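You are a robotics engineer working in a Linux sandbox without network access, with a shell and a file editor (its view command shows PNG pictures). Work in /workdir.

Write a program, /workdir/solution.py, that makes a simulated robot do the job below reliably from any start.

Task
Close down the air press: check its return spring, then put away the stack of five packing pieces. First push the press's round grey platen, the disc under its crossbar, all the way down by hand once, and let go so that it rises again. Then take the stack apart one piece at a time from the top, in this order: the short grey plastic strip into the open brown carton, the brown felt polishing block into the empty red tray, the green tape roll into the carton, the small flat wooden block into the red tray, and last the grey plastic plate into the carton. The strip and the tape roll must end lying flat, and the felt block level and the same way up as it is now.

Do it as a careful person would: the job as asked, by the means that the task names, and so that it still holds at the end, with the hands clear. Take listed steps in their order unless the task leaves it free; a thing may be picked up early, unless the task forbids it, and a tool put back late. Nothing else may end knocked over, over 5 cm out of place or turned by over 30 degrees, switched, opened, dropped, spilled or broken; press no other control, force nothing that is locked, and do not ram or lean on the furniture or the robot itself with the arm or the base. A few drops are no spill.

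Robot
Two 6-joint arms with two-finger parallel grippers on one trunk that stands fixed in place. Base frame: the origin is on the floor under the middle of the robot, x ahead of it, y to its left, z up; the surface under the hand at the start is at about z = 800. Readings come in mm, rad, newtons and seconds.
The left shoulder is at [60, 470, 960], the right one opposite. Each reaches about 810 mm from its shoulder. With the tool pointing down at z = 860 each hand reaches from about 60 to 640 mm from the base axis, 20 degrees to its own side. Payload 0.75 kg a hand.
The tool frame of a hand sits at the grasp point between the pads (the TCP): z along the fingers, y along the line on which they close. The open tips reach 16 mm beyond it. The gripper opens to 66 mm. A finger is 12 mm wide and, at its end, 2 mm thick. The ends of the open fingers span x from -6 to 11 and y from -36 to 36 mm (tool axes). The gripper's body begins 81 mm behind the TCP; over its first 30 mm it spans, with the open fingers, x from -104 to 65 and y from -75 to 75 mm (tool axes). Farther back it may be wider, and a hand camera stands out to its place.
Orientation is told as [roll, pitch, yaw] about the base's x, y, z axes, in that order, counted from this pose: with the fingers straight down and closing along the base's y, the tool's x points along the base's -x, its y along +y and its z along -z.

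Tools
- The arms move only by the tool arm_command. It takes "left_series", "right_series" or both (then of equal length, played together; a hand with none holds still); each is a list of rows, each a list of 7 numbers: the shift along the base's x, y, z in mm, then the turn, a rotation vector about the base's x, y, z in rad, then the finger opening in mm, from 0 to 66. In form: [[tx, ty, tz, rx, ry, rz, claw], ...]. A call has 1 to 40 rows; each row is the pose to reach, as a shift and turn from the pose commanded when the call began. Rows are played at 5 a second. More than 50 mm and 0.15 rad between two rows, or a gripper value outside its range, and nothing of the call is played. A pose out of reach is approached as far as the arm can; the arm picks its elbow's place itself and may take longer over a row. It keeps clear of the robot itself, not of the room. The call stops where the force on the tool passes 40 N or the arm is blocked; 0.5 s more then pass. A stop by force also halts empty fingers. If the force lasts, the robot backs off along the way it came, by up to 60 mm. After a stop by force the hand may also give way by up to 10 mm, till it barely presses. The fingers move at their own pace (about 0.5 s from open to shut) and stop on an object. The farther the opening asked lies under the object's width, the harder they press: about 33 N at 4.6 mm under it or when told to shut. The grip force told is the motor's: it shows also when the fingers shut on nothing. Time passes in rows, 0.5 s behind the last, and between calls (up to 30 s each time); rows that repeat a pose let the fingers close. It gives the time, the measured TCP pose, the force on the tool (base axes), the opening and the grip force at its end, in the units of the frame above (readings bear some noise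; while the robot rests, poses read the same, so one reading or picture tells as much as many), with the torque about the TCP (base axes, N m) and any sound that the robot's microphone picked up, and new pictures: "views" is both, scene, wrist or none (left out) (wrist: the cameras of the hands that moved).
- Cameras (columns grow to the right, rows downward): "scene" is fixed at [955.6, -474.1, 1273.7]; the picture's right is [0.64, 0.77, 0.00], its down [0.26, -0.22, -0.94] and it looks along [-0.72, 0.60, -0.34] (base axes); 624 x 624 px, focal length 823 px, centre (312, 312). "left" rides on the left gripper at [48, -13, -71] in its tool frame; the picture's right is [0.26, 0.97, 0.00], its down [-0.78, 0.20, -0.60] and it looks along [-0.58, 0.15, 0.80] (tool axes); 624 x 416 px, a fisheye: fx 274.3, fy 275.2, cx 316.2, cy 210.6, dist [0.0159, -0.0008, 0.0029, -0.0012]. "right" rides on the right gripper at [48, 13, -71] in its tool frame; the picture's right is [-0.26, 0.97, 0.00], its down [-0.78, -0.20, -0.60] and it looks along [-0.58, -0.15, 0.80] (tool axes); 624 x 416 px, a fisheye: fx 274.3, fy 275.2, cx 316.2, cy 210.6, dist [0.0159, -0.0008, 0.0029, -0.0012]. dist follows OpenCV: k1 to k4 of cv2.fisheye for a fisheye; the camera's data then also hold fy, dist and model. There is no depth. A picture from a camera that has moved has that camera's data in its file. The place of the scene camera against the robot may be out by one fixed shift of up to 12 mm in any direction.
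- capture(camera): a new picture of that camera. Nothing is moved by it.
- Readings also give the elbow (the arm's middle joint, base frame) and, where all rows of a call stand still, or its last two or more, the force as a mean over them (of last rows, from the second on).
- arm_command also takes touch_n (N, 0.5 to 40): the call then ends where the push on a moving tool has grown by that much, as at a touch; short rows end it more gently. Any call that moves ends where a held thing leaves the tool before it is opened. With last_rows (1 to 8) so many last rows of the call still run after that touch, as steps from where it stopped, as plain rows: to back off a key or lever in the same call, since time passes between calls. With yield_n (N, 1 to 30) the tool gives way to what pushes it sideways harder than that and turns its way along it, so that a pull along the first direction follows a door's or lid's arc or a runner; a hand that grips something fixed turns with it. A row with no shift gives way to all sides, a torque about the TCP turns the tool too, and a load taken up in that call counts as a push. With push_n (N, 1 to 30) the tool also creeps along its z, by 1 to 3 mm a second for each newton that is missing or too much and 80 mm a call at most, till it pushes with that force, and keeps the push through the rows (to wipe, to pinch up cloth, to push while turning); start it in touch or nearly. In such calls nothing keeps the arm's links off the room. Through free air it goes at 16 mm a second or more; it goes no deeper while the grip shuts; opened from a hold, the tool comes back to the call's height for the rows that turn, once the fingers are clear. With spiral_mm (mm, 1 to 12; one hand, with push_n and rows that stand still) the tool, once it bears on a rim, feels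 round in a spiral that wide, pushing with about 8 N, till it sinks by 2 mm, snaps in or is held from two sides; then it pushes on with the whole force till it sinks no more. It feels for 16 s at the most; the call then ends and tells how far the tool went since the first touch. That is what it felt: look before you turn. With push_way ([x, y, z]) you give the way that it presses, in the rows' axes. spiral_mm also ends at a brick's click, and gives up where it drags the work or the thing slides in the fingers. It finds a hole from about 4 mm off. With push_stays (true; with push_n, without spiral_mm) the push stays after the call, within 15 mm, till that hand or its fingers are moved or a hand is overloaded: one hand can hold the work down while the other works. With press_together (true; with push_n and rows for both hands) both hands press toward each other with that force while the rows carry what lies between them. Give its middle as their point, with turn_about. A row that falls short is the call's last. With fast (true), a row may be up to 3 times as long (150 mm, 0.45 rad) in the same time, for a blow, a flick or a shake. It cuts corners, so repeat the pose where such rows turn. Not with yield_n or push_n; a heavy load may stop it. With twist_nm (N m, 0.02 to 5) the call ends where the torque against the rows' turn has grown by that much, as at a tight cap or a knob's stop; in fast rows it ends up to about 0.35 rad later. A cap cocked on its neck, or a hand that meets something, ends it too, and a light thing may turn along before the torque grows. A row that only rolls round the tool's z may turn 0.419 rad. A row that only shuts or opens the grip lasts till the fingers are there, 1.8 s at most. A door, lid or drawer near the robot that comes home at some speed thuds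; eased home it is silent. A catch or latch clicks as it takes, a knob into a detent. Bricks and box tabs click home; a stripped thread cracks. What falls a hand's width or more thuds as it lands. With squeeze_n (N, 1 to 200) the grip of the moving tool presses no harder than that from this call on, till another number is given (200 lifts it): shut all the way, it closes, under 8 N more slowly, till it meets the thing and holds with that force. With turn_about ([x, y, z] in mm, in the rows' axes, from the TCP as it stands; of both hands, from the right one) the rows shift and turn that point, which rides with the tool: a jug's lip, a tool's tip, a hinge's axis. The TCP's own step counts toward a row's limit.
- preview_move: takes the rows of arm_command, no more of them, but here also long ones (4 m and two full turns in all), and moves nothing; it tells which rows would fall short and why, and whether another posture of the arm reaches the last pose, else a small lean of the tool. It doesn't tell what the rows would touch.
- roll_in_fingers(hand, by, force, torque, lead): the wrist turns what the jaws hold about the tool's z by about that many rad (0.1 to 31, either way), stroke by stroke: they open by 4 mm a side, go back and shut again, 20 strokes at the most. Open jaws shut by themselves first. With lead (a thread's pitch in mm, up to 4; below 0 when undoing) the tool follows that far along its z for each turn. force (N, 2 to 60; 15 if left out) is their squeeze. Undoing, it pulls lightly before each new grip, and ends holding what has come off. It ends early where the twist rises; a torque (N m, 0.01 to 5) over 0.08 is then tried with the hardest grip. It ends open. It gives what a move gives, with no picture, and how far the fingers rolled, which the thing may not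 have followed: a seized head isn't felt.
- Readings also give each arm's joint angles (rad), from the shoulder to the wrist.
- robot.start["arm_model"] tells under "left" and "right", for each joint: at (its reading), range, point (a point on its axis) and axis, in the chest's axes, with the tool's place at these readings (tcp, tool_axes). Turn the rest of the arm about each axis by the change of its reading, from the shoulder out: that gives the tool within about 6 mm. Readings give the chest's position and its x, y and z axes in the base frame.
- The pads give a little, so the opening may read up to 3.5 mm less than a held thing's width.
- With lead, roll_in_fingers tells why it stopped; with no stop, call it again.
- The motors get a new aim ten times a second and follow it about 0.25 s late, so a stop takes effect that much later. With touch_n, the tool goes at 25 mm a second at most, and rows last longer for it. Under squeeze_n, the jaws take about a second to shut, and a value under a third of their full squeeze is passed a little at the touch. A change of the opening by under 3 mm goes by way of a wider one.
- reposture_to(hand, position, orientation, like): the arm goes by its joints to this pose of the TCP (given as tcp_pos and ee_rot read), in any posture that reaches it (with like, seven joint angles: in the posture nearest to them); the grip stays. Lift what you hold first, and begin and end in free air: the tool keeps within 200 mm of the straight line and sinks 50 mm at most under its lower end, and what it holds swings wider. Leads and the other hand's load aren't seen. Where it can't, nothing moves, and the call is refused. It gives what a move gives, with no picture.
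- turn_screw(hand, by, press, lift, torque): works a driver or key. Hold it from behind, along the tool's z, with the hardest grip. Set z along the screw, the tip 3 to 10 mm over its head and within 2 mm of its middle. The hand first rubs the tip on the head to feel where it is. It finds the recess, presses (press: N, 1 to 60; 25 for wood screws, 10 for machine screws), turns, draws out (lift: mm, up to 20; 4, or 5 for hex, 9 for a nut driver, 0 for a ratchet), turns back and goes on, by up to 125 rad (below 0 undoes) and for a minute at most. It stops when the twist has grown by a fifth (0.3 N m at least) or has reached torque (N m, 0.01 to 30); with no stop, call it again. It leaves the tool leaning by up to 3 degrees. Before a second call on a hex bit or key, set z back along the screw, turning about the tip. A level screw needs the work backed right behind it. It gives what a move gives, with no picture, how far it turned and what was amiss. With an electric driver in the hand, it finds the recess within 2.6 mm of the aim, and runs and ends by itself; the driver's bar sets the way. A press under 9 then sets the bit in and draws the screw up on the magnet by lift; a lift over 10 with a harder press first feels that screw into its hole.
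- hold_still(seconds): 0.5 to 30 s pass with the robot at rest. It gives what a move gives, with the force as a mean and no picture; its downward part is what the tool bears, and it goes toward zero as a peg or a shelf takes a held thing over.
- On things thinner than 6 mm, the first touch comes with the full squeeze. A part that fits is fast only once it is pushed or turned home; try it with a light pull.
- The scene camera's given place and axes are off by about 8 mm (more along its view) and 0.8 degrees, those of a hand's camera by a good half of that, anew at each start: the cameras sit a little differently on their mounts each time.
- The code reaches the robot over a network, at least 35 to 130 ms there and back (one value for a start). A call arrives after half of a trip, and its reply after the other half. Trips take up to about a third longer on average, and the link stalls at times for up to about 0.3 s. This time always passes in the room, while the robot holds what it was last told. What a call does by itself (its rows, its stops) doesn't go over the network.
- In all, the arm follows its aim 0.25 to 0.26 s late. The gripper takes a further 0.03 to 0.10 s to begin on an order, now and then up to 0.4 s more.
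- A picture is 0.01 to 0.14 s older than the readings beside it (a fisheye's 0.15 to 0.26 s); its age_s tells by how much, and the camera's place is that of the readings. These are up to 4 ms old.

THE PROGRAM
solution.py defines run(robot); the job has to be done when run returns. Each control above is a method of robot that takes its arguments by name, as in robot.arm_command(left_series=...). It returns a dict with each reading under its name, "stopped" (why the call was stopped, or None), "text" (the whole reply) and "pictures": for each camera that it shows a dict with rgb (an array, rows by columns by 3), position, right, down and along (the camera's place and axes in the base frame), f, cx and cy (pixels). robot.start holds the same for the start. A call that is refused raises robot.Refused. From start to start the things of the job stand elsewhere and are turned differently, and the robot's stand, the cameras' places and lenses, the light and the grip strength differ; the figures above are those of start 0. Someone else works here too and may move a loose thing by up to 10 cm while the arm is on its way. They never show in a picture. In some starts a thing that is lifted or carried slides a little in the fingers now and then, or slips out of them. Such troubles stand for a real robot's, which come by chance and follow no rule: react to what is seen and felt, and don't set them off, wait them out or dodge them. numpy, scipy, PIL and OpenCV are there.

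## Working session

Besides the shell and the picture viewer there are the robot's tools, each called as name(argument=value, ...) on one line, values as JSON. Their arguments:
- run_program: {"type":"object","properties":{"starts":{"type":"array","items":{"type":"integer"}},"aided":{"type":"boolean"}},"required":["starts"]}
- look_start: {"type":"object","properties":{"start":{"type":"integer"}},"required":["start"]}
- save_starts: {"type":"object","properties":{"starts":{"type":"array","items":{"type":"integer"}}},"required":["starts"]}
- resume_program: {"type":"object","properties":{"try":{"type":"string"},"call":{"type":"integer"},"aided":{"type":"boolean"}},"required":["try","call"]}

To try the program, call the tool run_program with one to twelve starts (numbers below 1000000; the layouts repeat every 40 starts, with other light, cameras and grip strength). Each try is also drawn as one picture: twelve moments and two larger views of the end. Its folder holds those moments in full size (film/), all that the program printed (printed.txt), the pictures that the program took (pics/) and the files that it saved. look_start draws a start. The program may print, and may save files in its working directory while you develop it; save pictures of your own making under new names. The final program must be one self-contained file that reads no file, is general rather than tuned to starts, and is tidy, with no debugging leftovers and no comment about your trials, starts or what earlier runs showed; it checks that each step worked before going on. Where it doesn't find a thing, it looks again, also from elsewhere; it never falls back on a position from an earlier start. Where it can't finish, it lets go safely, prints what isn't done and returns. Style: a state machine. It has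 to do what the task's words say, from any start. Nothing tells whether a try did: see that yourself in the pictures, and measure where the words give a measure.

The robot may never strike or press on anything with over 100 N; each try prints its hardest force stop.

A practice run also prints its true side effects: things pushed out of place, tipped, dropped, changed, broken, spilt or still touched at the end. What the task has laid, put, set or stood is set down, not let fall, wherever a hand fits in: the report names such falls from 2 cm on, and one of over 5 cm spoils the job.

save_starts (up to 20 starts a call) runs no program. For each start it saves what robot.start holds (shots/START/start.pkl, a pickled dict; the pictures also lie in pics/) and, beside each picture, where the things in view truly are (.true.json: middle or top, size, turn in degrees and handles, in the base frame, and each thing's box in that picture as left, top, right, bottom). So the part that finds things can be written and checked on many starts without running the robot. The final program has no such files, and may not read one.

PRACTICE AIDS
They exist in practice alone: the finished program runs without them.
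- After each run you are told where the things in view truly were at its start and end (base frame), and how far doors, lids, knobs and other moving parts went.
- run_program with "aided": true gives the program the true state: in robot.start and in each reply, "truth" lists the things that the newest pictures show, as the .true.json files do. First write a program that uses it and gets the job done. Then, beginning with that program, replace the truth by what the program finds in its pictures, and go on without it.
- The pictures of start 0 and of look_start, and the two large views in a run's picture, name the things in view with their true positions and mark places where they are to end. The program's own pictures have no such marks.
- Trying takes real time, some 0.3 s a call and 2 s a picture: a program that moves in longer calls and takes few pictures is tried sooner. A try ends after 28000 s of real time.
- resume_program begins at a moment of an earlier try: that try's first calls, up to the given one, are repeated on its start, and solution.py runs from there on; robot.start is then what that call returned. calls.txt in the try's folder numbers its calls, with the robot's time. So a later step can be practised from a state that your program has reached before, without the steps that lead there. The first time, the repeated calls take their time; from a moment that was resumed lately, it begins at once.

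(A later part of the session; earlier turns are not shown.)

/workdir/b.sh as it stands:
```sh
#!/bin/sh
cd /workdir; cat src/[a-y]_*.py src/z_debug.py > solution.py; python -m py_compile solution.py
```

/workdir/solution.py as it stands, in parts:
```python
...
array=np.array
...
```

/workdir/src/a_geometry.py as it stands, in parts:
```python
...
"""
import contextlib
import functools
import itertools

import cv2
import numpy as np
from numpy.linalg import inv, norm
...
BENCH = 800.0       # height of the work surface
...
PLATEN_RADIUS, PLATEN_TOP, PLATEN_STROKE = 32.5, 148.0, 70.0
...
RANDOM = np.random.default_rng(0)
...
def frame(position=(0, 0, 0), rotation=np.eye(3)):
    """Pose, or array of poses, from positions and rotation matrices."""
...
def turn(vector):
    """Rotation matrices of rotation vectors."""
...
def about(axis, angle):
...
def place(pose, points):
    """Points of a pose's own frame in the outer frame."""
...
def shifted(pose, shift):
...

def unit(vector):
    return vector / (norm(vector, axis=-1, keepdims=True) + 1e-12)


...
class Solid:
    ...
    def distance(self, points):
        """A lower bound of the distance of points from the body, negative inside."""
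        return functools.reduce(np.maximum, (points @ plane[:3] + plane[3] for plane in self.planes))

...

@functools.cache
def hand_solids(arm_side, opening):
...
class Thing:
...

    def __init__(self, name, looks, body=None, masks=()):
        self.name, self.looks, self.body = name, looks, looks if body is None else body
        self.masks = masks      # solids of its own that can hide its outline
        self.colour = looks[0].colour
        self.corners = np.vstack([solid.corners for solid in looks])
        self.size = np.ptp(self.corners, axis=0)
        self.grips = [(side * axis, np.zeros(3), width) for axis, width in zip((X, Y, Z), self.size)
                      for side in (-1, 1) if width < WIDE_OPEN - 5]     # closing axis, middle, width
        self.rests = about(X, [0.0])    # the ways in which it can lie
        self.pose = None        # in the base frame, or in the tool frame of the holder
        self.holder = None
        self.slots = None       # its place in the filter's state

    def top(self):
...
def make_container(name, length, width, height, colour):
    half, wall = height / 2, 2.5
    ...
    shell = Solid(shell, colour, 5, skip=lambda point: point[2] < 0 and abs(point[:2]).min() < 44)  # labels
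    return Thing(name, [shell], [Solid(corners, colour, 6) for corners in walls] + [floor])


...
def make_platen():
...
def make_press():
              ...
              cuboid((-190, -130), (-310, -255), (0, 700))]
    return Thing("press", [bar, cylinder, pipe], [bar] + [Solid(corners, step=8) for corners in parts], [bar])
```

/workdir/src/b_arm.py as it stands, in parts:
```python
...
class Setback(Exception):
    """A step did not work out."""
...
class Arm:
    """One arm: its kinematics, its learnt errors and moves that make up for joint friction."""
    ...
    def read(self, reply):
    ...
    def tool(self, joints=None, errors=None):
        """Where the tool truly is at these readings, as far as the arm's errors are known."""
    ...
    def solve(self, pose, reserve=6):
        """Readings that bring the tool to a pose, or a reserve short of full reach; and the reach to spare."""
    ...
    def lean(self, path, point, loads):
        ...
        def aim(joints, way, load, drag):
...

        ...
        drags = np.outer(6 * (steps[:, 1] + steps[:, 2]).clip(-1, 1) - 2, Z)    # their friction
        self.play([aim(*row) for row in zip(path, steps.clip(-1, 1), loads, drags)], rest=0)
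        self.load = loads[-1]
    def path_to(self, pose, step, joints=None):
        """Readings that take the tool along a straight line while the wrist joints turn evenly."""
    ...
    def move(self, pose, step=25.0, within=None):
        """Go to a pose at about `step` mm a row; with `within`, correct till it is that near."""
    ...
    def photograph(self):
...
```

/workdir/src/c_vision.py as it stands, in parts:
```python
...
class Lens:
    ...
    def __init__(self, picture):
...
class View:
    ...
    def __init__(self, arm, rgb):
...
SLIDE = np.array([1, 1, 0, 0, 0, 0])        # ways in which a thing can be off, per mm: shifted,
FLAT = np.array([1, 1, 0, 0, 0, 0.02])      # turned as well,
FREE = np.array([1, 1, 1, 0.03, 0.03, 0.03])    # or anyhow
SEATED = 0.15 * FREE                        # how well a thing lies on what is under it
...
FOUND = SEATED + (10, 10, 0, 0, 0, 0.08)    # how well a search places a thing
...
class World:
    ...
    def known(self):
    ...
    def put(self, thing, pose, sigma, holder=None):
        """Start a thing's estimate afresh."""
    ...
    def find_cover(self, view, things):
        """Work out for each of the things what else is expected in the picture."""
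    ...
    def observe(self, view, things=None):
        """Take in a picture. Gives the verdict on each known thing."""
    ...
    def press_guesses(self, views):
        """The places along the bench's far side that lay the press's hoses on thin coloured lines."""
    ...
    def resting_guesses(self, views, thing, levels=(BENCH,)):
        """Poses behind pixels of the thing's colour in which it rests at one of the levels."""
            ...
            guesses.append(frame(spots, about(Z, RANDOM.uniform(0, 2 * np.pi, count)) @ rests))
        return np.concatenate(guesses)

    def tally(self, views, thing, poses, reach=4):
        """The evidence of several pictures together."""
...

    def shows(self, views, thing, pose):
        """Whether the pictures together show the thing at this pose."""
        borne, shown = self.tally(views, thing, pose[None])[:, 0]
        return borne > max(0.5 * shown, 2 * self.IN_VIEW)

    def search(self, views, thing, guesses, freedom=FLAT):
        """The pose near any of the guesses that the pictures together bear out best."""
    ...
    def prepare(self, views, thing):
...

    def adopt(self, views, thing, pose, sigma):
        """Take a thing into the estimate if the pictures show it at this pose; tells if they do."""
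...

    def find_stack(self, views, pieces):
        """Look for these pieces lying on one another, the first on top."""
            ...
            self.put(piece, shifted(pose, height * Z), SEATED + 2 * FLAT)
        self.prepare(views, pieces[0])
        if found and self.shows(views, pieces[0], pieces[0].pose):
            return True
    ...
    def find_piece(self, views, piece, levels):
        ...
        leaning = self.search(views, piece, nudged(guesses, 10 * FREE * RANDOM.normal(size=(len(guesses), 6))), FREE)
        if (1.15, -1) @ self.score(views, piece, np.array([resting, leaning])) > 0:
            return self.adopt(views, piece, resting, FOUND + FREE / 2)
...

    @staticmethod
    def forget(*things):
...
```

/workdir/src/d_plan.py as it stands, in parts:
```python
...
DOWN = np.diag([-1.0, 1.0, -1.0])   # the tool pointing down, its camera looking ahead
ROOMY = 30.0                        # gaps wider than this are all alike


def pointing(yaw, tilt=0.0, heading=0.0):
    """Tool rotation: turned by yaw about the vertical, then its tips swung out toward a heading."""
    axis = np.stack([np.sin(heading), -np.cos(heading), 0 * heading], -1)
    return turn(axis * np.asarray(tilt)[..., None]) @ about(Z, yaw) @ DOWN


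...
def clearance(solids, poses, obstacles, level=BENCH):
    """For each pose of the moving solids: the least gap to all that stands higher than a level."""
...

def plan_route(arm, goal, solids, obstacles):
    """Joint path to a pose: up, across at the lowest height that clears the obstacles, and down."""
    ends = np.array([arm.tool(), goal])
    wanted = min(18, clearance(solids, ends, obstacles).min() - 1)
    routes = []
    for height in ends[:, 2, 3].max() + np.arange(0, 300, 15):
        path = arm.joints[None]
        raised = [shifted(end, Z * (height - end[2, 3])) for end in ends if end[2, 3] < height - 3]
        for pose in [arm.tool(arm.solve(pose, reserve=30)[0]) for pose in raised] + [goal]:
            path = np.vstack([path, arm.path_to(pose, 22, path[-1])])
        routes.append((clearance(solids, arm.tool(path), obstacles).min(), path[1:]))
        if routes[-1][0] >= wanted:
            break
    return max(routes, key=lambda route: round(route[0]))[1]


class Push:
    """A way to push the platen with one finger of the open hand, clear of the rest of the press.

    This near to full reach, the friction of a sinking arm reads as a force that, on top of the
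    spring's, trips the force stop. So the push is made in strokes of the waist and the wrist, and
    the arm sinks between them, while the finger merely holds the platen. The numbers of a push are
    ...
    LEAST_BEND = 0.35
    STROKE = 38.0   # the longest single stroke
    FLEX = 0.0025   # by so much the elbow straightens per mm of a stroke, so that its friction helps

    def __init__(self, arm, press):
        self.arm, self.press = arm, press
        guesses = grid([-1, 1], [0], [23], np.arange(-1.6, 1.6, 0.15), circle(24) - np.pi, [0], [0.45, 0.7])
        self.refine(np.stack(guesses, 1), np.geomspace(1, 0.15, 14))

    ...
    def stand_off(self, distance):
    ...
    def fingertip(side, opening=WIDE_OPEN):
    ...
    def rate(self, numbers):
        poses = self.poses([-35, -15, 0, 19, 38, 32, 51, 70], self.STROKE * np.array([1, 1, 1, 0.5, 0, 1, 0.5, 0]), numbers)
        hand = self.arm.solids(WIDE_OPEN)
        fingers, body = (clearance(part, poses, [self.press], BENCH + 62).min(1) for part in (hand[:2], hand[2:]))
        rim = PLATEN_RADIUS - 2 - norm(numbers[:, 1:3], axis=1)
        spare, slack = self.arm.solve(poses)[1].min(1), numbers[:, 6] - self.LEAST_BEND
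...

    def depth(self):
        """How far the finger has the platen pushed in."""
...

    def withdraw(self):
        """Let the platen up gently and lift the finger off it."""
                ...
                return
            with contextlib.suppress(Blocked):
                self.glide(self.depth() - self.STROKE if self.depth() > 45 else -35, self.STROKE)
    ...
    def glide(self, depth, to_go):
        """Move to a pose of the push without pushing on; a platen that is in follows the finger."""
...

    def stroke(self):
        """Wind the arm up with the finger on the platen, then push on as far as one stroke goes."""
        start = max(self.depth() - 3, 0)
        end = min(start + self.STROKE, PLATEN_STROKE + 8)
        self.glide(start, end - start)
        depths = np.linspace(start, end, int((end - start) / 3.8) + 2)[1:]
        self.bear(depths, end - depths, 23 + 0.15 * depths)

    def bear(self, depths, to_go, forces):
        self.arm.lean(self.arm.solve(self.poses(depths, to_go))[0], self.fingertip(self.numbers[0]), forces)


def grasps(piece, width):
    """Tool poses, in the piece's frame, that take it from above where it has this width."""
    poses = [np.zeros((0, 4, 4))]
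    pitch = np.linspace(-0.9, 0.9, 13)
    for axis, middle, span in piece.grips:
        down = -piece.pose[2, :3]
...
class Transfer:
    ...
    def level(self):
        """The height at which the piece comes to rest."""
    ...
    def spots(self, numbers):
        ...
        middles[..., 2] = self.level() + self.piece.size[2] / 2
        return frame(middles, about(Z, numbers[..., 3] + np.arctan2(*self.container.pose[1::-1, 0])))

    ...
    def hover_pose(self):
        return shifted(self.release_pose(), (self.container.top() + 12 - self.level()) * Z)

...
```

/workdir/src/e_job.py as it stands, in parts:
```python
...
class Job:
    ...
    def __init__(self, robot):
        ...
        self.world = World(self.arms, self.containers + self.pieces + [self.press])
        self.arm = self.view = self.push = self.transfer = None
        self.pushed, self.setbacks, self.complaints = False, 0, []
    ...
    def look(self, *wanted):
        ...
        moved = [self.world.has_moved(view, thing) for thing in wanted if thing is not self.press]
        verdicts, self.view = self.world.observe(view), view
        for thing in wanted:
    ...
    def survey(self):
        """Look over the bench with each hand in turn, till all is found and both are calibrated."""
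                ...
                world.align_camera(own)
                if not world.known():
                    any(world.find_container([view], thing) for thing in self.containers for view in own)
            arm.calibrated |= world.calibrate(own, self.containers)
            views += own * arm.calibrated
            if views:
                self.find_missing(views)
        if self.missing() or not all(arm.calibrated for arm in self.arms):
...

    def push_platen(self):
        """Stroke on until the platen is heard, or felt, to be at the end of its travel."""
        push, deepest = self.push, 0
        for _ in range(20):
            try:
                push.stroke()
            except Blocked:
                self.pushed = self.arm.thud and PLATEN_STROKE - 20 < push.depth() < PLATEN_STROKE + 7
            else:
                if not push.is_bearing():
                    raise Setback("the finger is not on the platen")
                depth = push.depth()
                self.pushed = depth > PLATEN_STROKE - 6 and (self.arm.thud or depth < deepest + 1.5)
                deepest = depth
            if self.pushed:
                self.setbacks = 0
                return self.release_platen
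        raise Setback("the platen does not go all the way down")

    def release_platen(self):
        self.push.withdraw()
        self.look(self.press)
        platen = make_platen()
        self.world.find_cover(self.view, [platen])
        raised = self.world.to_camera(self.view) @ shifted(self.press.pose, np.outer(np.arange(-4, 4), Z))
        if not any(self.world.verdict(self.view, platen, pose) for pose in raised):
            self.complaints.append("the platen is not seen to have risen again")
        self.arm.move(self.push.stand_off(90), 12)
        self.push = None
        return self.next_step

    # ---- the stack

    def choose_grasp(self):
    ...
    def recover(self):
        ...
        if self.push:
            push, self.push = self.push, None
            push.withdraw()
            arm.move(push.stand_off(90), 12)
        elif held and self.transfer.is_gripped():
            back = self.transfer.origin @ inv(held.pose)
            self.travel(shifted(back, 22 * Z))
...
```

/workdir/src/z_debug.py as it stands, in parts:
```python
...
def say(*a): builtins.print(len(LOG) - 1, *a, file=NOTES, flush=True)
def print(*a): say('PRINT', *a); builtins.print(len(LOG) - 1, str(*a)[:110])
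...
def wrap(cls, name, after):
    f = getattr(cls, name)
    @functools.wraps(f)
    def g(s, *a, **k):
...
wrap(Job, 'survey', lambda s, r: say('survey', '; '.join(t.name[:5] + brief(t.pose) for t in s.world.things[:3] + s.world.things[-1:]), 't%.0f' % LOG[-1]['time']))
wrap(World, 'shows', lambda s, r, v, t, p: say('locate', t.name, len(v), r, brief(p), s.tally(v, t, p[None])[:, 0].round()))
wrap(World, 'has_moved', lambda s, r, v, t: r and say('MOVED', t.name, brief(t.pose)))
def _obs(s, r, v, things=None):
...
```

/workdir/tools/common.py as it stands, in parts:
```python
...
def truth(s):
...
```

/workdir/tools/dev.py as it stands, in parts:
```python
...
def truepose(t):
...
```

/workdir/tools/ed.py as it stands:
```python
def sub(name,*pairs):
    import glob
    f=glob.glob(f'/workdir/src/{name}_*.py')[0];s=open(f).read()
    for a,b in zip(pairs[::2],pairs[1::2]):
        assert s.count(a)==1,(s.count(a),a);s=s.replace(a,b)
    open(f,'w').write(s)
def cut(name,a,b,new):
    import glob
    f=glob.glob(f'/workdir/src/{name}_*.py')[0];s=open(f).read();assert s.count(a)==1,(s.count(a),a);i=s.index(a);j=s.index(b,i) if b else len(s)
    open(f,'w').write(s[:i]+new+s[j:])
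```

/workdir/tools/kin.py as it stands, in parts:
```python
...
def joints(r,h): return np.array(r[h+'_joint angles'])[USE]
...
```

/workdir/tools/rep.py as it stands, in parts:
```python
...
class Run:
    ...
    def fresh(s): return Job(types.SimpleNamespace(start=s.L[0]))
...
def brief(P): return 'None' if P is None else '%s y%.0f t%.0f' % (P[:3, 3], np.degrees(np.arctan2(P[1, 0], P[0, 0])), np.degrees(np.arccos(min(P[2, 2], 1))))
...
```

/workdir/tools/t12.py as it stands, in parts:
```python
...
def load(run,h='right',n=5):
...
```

```bash
cd /workdir && cat > tmp/e.py <<'E'
from ed import *
sub('b','''steps.clip(-1, 1), loads, drags)], rest=0)''','''steps.clip(-1, 1), loads, drags)])''')
# ---- vision
sub('c','''        return np.concatenate(guesses)
''','''        guesses = np.concatenate(guesses)
        distances = np.min([norm(guesses[:, :3, 3] - arm.shoulder, axis=1) for arm in self.arms], axis=0)
        return guesses[distances <= max(680, distances.min())]
''','''    def shows(self, views, thing, pose):
        """Whether the pictures together show the thing at this pose."""
        borne, shown = self.tally(views, thing, pose[None])[:, 0]
        return borne > max(0.5 * shown, 2 * self.IN_VIEW)
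''','''    def shows(self, views, thing, pose):
        """Whether the pictures together show the thing at this pose."""
        self.prepare(views, thing)
        borne, shown = self.tally(views, thing, pose[None])[:, 0]
        return borne > max(thing.plainness * shown, 3 * self.IN_VIEW)
''','''        self.prepare(views, pieces[0])
''','')
cut('c','    def adopt','    def find_stack','''    def best_fit(self, views, things, openings):
        """Take in the pictures after each of several opening steps, and keep the best outcome.

        If none shows any of the things, the estimate stays as it was. Tells whether one did.
        """
        def save():
            return self.cov.copy(), [arm.errors.copy() for arm in self.arms], [thing.pose for thing in self.things]

        def restore(cov, errors, poses):
            self.cov = cov.copy()
            for arm, values in zip(self.arms, errors):
                arm.errors = values.copy()
            for thing, pose in zip(self.things, poses):
                thing.pose = pose

        def clearness(view):
            self.find_cover(view, things)
            return sum(self.tally([view], thing, thing.pose[None])[1, 0] for thing in things)

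        outcomes = [(0, save())]
        for opening in openings:
            restore(*outcomes[0][1])
            opening()
            for view in sorted(views, key=clearness, reverse=True):
                self.observe(view, things)
            scores = [self.score(views, thing, thing.pose[None])[0] for thing in things
                      if self.shows(views, thing, thing.pose)]
            outcomes.append((sum(scores), save()))
        score, state = max(outcomes, key=lambda outcome: outcome[0])
        restore(*state)
        return score > 0

    def calibrate(self, views, things):
        """Learn an arm's errors from its pictures of known things."""
        things = [thing for thing in things if thing.pose is not None]
        return bool(things) and self.best_fit(views, things, [partial(self.observe, view, things) for view in views[:3]])

    def find_container(self, views, container):
        """Each picture is searched by itself, as they may not agree before the arm is calibrated."""
        def sight(view):
            self.find_cover(view, [container])
            pose = self.search([view], container, self.resting_guesses([view], container), FREE * (1, 1, 1, 0.2, 0.2, 1))
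            self.put(container, frame((*pose[:2, 3], BENCH + container.size[2] / 2), about(Z, heading(pose))), FOUND + 20 * SLIDE)
            self.observe(view, [container])

        self.best_fit(views, [container], [partial(sight, view) for view in views[-5:]])

    def find_press(self, views, press):
        self.prepare(views, press)
        pose = self.search(views, press, self.press_guesses(views), SLIDE / 2)
        self.best_fit(views, [press], [partial(self.put, press, pose, SEATED + FLAT + 15 * SLIDE)])

''')
cut('c','''        if (1.15, -1) @ self.score''','    @staticmethod','''        is_resting = (1.15, -1) @ self.score(views, piece, np.array([resting, leaning])) > 0
        pose, sigma = (resting, FOUND + FREE / 2) if is_resting else (leaning, 4 * FREE)
        self.best_fit(views, [piece], [partial(self.put, piece, pose, sigma)])

''')
sub('a','import contextlib\nimport functools\nimport itertools\n','import itertools\nfrom contextlib import suppress\nfrom functools import cache, partial, reduce\n','functools.reduce','reduce','@functools.cache','@cache',
'''def unit(vector):''','''def heading(pose):
    return np.arctan2(pose[1, 0], pose[0, 0])


def unit(vector):''','''    def __init__(self, name, looks, body=None, masks=()):
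''','''    def __init__(self, name, looks, body=None, masks=(), plainness=0.55):
''','''        self.colour = looks[0].colour
''','''        self.plainness = plainness      # share of its outline that a search must find
        self.colour = looks[0].colour
''',"for corners in walls] + [floor])","for corners in walls] + [floor], plainness=0.75)","for corners in parts], [bar])","for corners in parts], [bar], 0.68)")
sub('z','@functools.wraps(f)','@__import__("functools").wraps(f)',"wrap(World, 'shows', lambda s, r, v, t, p: say('locate', t.name, len(v), r, brief(p), s.tally(v, t, p[None])[:, 0].round()))",
"""wrap(World, 'shows', lambda s, r, v, t, p: say('locate', t.name, len(v), r, brief(p), s.tally(v, t, p[None])[:, 0].round()))
wrap(World, 'platen_is_down', lambda s, r, v, p: say('PLATEN down', r))""")
open('/workdir/src/c_vision.py','a').write('''
    def platen_is_down(self, view, press):
        """Whether a picture shows the platen at the bottom of its travel rather than at the top."""
        platen = make_platen()
        self.find_cover(view, [platen])
        offsets = 2 * RANDOM.normal(size=(500, 3))
        up, down = (self.score([view], platen, shifted(press.pose, offsets - depth * Z)).max()
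                    for depth in (0, PLATEN_STROKE))
        return down > up
''')
# ---- plan
sub('d','contextlib.suppress','suppress','def pointing(yaw, tilt=0.0, heading=0.0):','def pointing(yaw, tilt, bearing):',
'''swung out toward a heading."""
    axis = np.stack([np.sin(heading), -np.cos(heading), 0 * heading], -1)
    return turn(axis * np.asarray(tilt)[..., None]) @ about(Z, yaw) @ DOWN
''','''swung out toward a bearing."""
    return about(Z, bearing) @ about(Y, -tilt) @ about(Z, yaw - bearing) @ DOWN
''',"np.arctan2(*self.container.pose[1::-1, 0])","heading(self.container.pose)","self.container.top() + 12 - self.level()","self.container.top() + SAFE + 3 - self.level()",
"ROOMY = 30.0                        # gaps wider than this are all alike\n","ROOMY = 30.0                        # gaps wider than this are all alike\nSAFE = 14.0                         # the gap to keep on the way\n")
cut('d','def plan_route','class Push','''def plan_route(arm, goal, solids, obstacles):
    """Joint path to a pose: up, across at the lowest height that clears the obstacles, and down."""
    ends = np.array([arm.tool(), goal])
    at_ends = np.minimum(SAFE, clearance(solids, ends, obstacles) - 1)
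    routes = []
    for height in ends[:, 2, 3].max() + np.arange(0, 300, 15):
        raised = arm.tool(arm.solve(shifted(ends, np.outer(height - ends[:, 2, 3], Z)), reserve=30)[0])
        rises, sinks = height - ends[:, 2, 3] > 3
        legs = [(raised[0], at_ends[0])] * int(rises) + [(raised[1] if sinks else goal, SAFE)]
        path, shortfall = arm.joints[None], 0
        for pose, wanted in legs + [(goal, at_ends[1])] * int(sinks):
            leg = arm.path_to(pose, 22, path[-1])
            path = np.vstack([path, leg])
            shortfall += max(wanted - clearance(solids, arm.tool(leg), obstacles).min(), 0)
        routes.append((shortfall + 0.02 * height, path[1:]))
        if not shortfall:
            break
    return min(routes, key=lambda route: route[0])[1]


''')
sub('d','''    STROKE = 38.0   # the longest single stroke
    FLEX = 0.0025   #''','''    STROKE = 40.0   # the length of a stroke
    GIVE = 9.0      # by about so much the arm gives way under the spring in the last stroke
    FLEX = 0.002    #''','''        self.arm, self.press = arm, press
''','''        self.arm, self.press = arm, press
        self.boost = 0.0    # force that the spring has been found to need beyond the usual
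''','''        poses = self.poses([-35, -15, 0, 19, 38, 32, 51, 70], self.STROKE * np.array([1, 1, 1, 0.5, 0, 1, 0.5, 0]), numbers)
''','''        to_go = self.STROKE * np.array([1, 1, 1, 0.5, 0, 1, 0.5, 0])
        poses = self.poses([-35, -15, 0, 19, 38, 36, 53, PLATEN_STROKE], to_go, numbers)
''',"rim = PLATEN_RADIUS - 2 - norm(numbers[:, 1:3], axis=1)","rim = PLATEN_RADIUS - 2 - norm(numbers[:, 1:3] - (2, 0), axis=1)")
cut('d','    def depth(self)','    def withdraw','''    def spot(self):
        """Where the finger is, in the press's frame."""
        return place(inv(self.press.pose) @ self.arm.tool(), self.fingertip(self.numbers[0], self.arm.opening))

    def depth(self):
        """How far the finger has the platen pushed in."""
        return PLATEN_TOP + 5 - self.spot()[2]

    def is_bearing(self):
        """Whether the finger is over the platen and bears a load."""
        reach = unit(self.arm.reach(self.arm.joints))
        return (self.arm.force @ unit(Z - reach[2] * reach) > 12 and self.depth() < PLATEN_STROKE + 7
                and norm(self.spot()[:2]) < PLATEN_RADIUS + 6)

''')
cut('d','    def stroke(self)','    def bear','''    def stroke(self):
        """Wind the arm up with the finger on the platen, then push on as far as one stroke goes."""
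        start = np.clip(self.depth() + 2, 0, PLATEN_STROKE + self.GIVE - self.STROKE)
        self.glide(start, self.STROKE)
        to_go = np.linspace(self.STROKE, 0, 8)[1:]
        self.bear(start + self.STROKE - to_go, to_go, 23 + self.boost + 0.09 * (start + self.STROKE - to_go))
        self.target = start + self.STROKE, 0

    def press_on(self):
        """Carry the last stroke a little farther."""
        short = max(PLATEN_STROKE - self.depth(), 0)
        self.boost = min(self.boost + 0.2 * short, 4)
        more = min(0.6 * short + 2.5, 5)
        depth, to_go = self.target = self.target[0] + more, max(self.target[1] - more, -5)
        self.bear([depth], [to_go], [30 + self.boost])

''')
sub('d','''        self.boost = 0.0 ''','''        self.target = None  # the depth, and what was to go, at the end of the last stroke
        self.boost = 0.0 ''')
# ---- job
cut('e','    def push_platen','    # ---- the stack','''    def push_platen(self):
        """Stroke on until the platen rests at the end of its travel: it thuds, or goes no farther."""
        push, deepest, last = self.push, 0, 0
        for attempt in range(40):
            try:
                push.press_on() if last > PLATEN_STROKE - 10 else push.stroke()
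            except Blocked:     # the spring has pushed the hand back a little
                last, push.boost = 0, max(push.boost - 0.4, -1)
                if deepest > PLATEN_STROKE - 1.5 - 0.12 * attempt:
                    return self.check_platen
                continue
            if not push.is_bearing():
                raise Setback("the finger is not on the platen")
            depth = push.depth()
            if depth > PLATEN_STROKE - 4 and (self.arm.thud or depth < last + 0.8):
                return self.check_platen
            deepest, last = max(deepest, depth), depth
        raise Setback("the platen does not go all the way down")

    def check_platen(self):
        self.world.platen_is_down(self.arm.photograph(), self.press)
        self.pushed, self.setbacks = True, 0
        return self.release_platen

    def release_platen(self):
        self.push.withdraw()
        if self.world.platen_is_down(self.arm.photograph(), self.press):
            self.complaints.append("the platen has not risen again")
        self.arm.move(self.push.stand_off(90), 12)
        self.push = None
        return self.next_step

''')
sub('e',"verdicts, self.view = self.world.observe(view), view","verdicts = self.world.observe(view)","self.arm = self.view = self.push","self.arm = self.push",
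'''                if not world.known():
                    any(world.find_container([view], thing) for thing in self.containers for view in own)
''','''                if not world.known():
                    world.find_container(own, self.containers[self.setbacks % 2])
''','''            push, self.push = self.push, None
            push.withdraw()
            arm.move(push.stand_off(90), 12)
''','''            push, self.push = self.push, None
            if self.press.pose is not None and push.depth() > 0 and push.is_bearing():
                push.withdraw()
            arm.move(shifted(arm.tool(), 25 * Z) @ frame(-70 * Z), 8)
''')
E
PYTHONPATH=tools python tmp/e.py && ./b.sh && cat > tools/t16.py <<'E'
__name__='x';exec(open('/workdir/tools/rep.py').read())
# replay the first survey of runs; NOISE adds joint offsets
import os
for run in sys.argv[1:]:
  for k in range(int(os.environ.get('N',1))):
    R=Run(run);job=R.fresh();pics=iter(R.pics);t0=time.time();T=truth(int(run.split('start')[1])%40)
    if k:
        for a in job.arms: a.errors[:6]=RANDOM.normal(size=6)*Arm.ERROR_SIGMA[:6]*.7
    job.travel=lambda *a,**k:None
    for a in job.arms: a.photograph=lambda:R.view(job,next(pics))
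    try: job.survey()
    except Setback as e: print(e)
    out=[]
    for t,n,m in zip(job.world.things[:3]+[job.press],('red parts tray','coaster carton','short grey plastic strip','press platen'),(180,90,180,360)):
        if t.pose is None or n not in T: out.append('-');continue
        P=truepose(T[n]);out.append('%.0f,%.0f,%.0f°'%(*(t.pose-P)[:2,3],(np.degrees(heading(t.pose)-heading(P))+m/2)%m-m/2))
    print(run,*out,'%.0fs'%(time.time()-t0),flush=True)
E
export OMP_NUM_THREADS=1; N=3 python tools/t16.py 027_start2 026_start0 & N=3 python tools/t16.py 027_start3 027_start4; wait
```

```text
Traceback (most recent call last):
  File "/workdir/tools/t16.py", line 11, in <module>
    try: job.survey()
         ~~~~~~~~~~^^
  File "sol", line 1319, in survey
TypeError: can't multiply sequence by non-int of type 'numpy.bool'
Traceback (most recent call last):
  File "/workdir/tools/t16.py", line 11, in <module>
    try: job.survey()
         ~~~~~~~~~~^^
  File "sol", line 1319, in survey
TypeError: can't multiply sequence by non-int of type 'numpy.bool'
```

```bash
cd /workdir && cat > tmp/e.py <<'E'
from ed import *
sub('e','''            views += own * arm.calibrated
            if views:
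''','''            if arm.calibrated:
                views += own
''')
E
PYTHONPATH=tools python tmp/e.py && ./b.sh; export OMP_NUM_THREADS=1; N=3 python tools/t16.py 027_start2 026_start0 & N=3 python tools/t16.py 027_start3 027_start4; wait
```

```text
027_start3 -4,-5,0° -2,-2,0° -2,-3,0° -2,-4,0° 29s
027_start2 4,-10,-0° 8,-8,-1° 6,-9,-1° 9,-12,-1° 31s
027_start3 -6,-2,1° -5,1,0° -4,-0,0° -4,-1,0° 27s
027_start2 2,-11,-1° 7,-9,-1° 5,-10,-1° 7,-13,-1° 29s
027_start3 -5,-7,0° -1,-4,0° -2,-5,-0° -2,-7,-0° 25s
027_start2 5,-9,-0° 9,-7,-1° 7,-9,-0° 9,-11,-1° 25s
027_start4 5,-3,-0° 4,-0,1° 5,-1,-0° 6,-1,0° 24s
026_start0 8,-3,-0° 9,-1,-0° 9,-2,-0° 8,-3,0° 25s
027_start4 5,-1,0° 2,2,1° 4,1,-0° 5,2,0° 25s
026_start0 8,-4,-1° 11,-3,-1° 10,-4,-1° 9,-5,-0° 26s
027_start4 5,-1,0° 1,3,1° 3,1,1° 5,4,1° 24s
026_start0 7,-4,-1° 9,-2,-1° 9,-3,-0° 8,-4,-0° 24s
```

```bash
cd /workdir && cat > tools/s.sh <<'E'
#!/bin/sh
# short digest of runs
for d in /workdir/runs/$1*; do echo "== ${d##*/}"; python - $d <<'P'
import sys,re
o=[]
for l in open(sys.argv[1]+'/notes.txt'):
    n,_,t=l.strip().partition(' ');t=t.strip()
    if re.match(r'd-?\d',t):
        d=float(t.split()[0][1:]);o.append('%.0f'%d if d<60 else t.replace(' at ','@').replace(' ',''))
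    elif t.startswith('STOP'): o.append('X'+n if 'F at' in t else 'STOP%s(%s)'%(n,t[5:50]))
    elif t.startswith('SOUND'): o.append(t.split()[-1]+n)
    elif t.startswith('push'): o.append(' '.join(t.split()[1:3]))
    elif t.startswith('PLATEN'): o.append('DOWN' if 'True' in t else 'UP')
    elif t.startswith('MOVED'): o.append('MOVED%s:%s'%(n,t[6:10]))
    elif t.startswith('PLAN'): o.append('|'+t[5:7]+('L' if ' left ' in t else 'R')+re.search(r' m(-?\d+)',t).group(1))
    elif 'Setback' in t: o.append('SETBACK'+n)
    elif t.startswith('wall'): o.append(t)
print(' '.join(o))
P
done
E
chmod +x tools/s.sh
```

```text
(no output)
```

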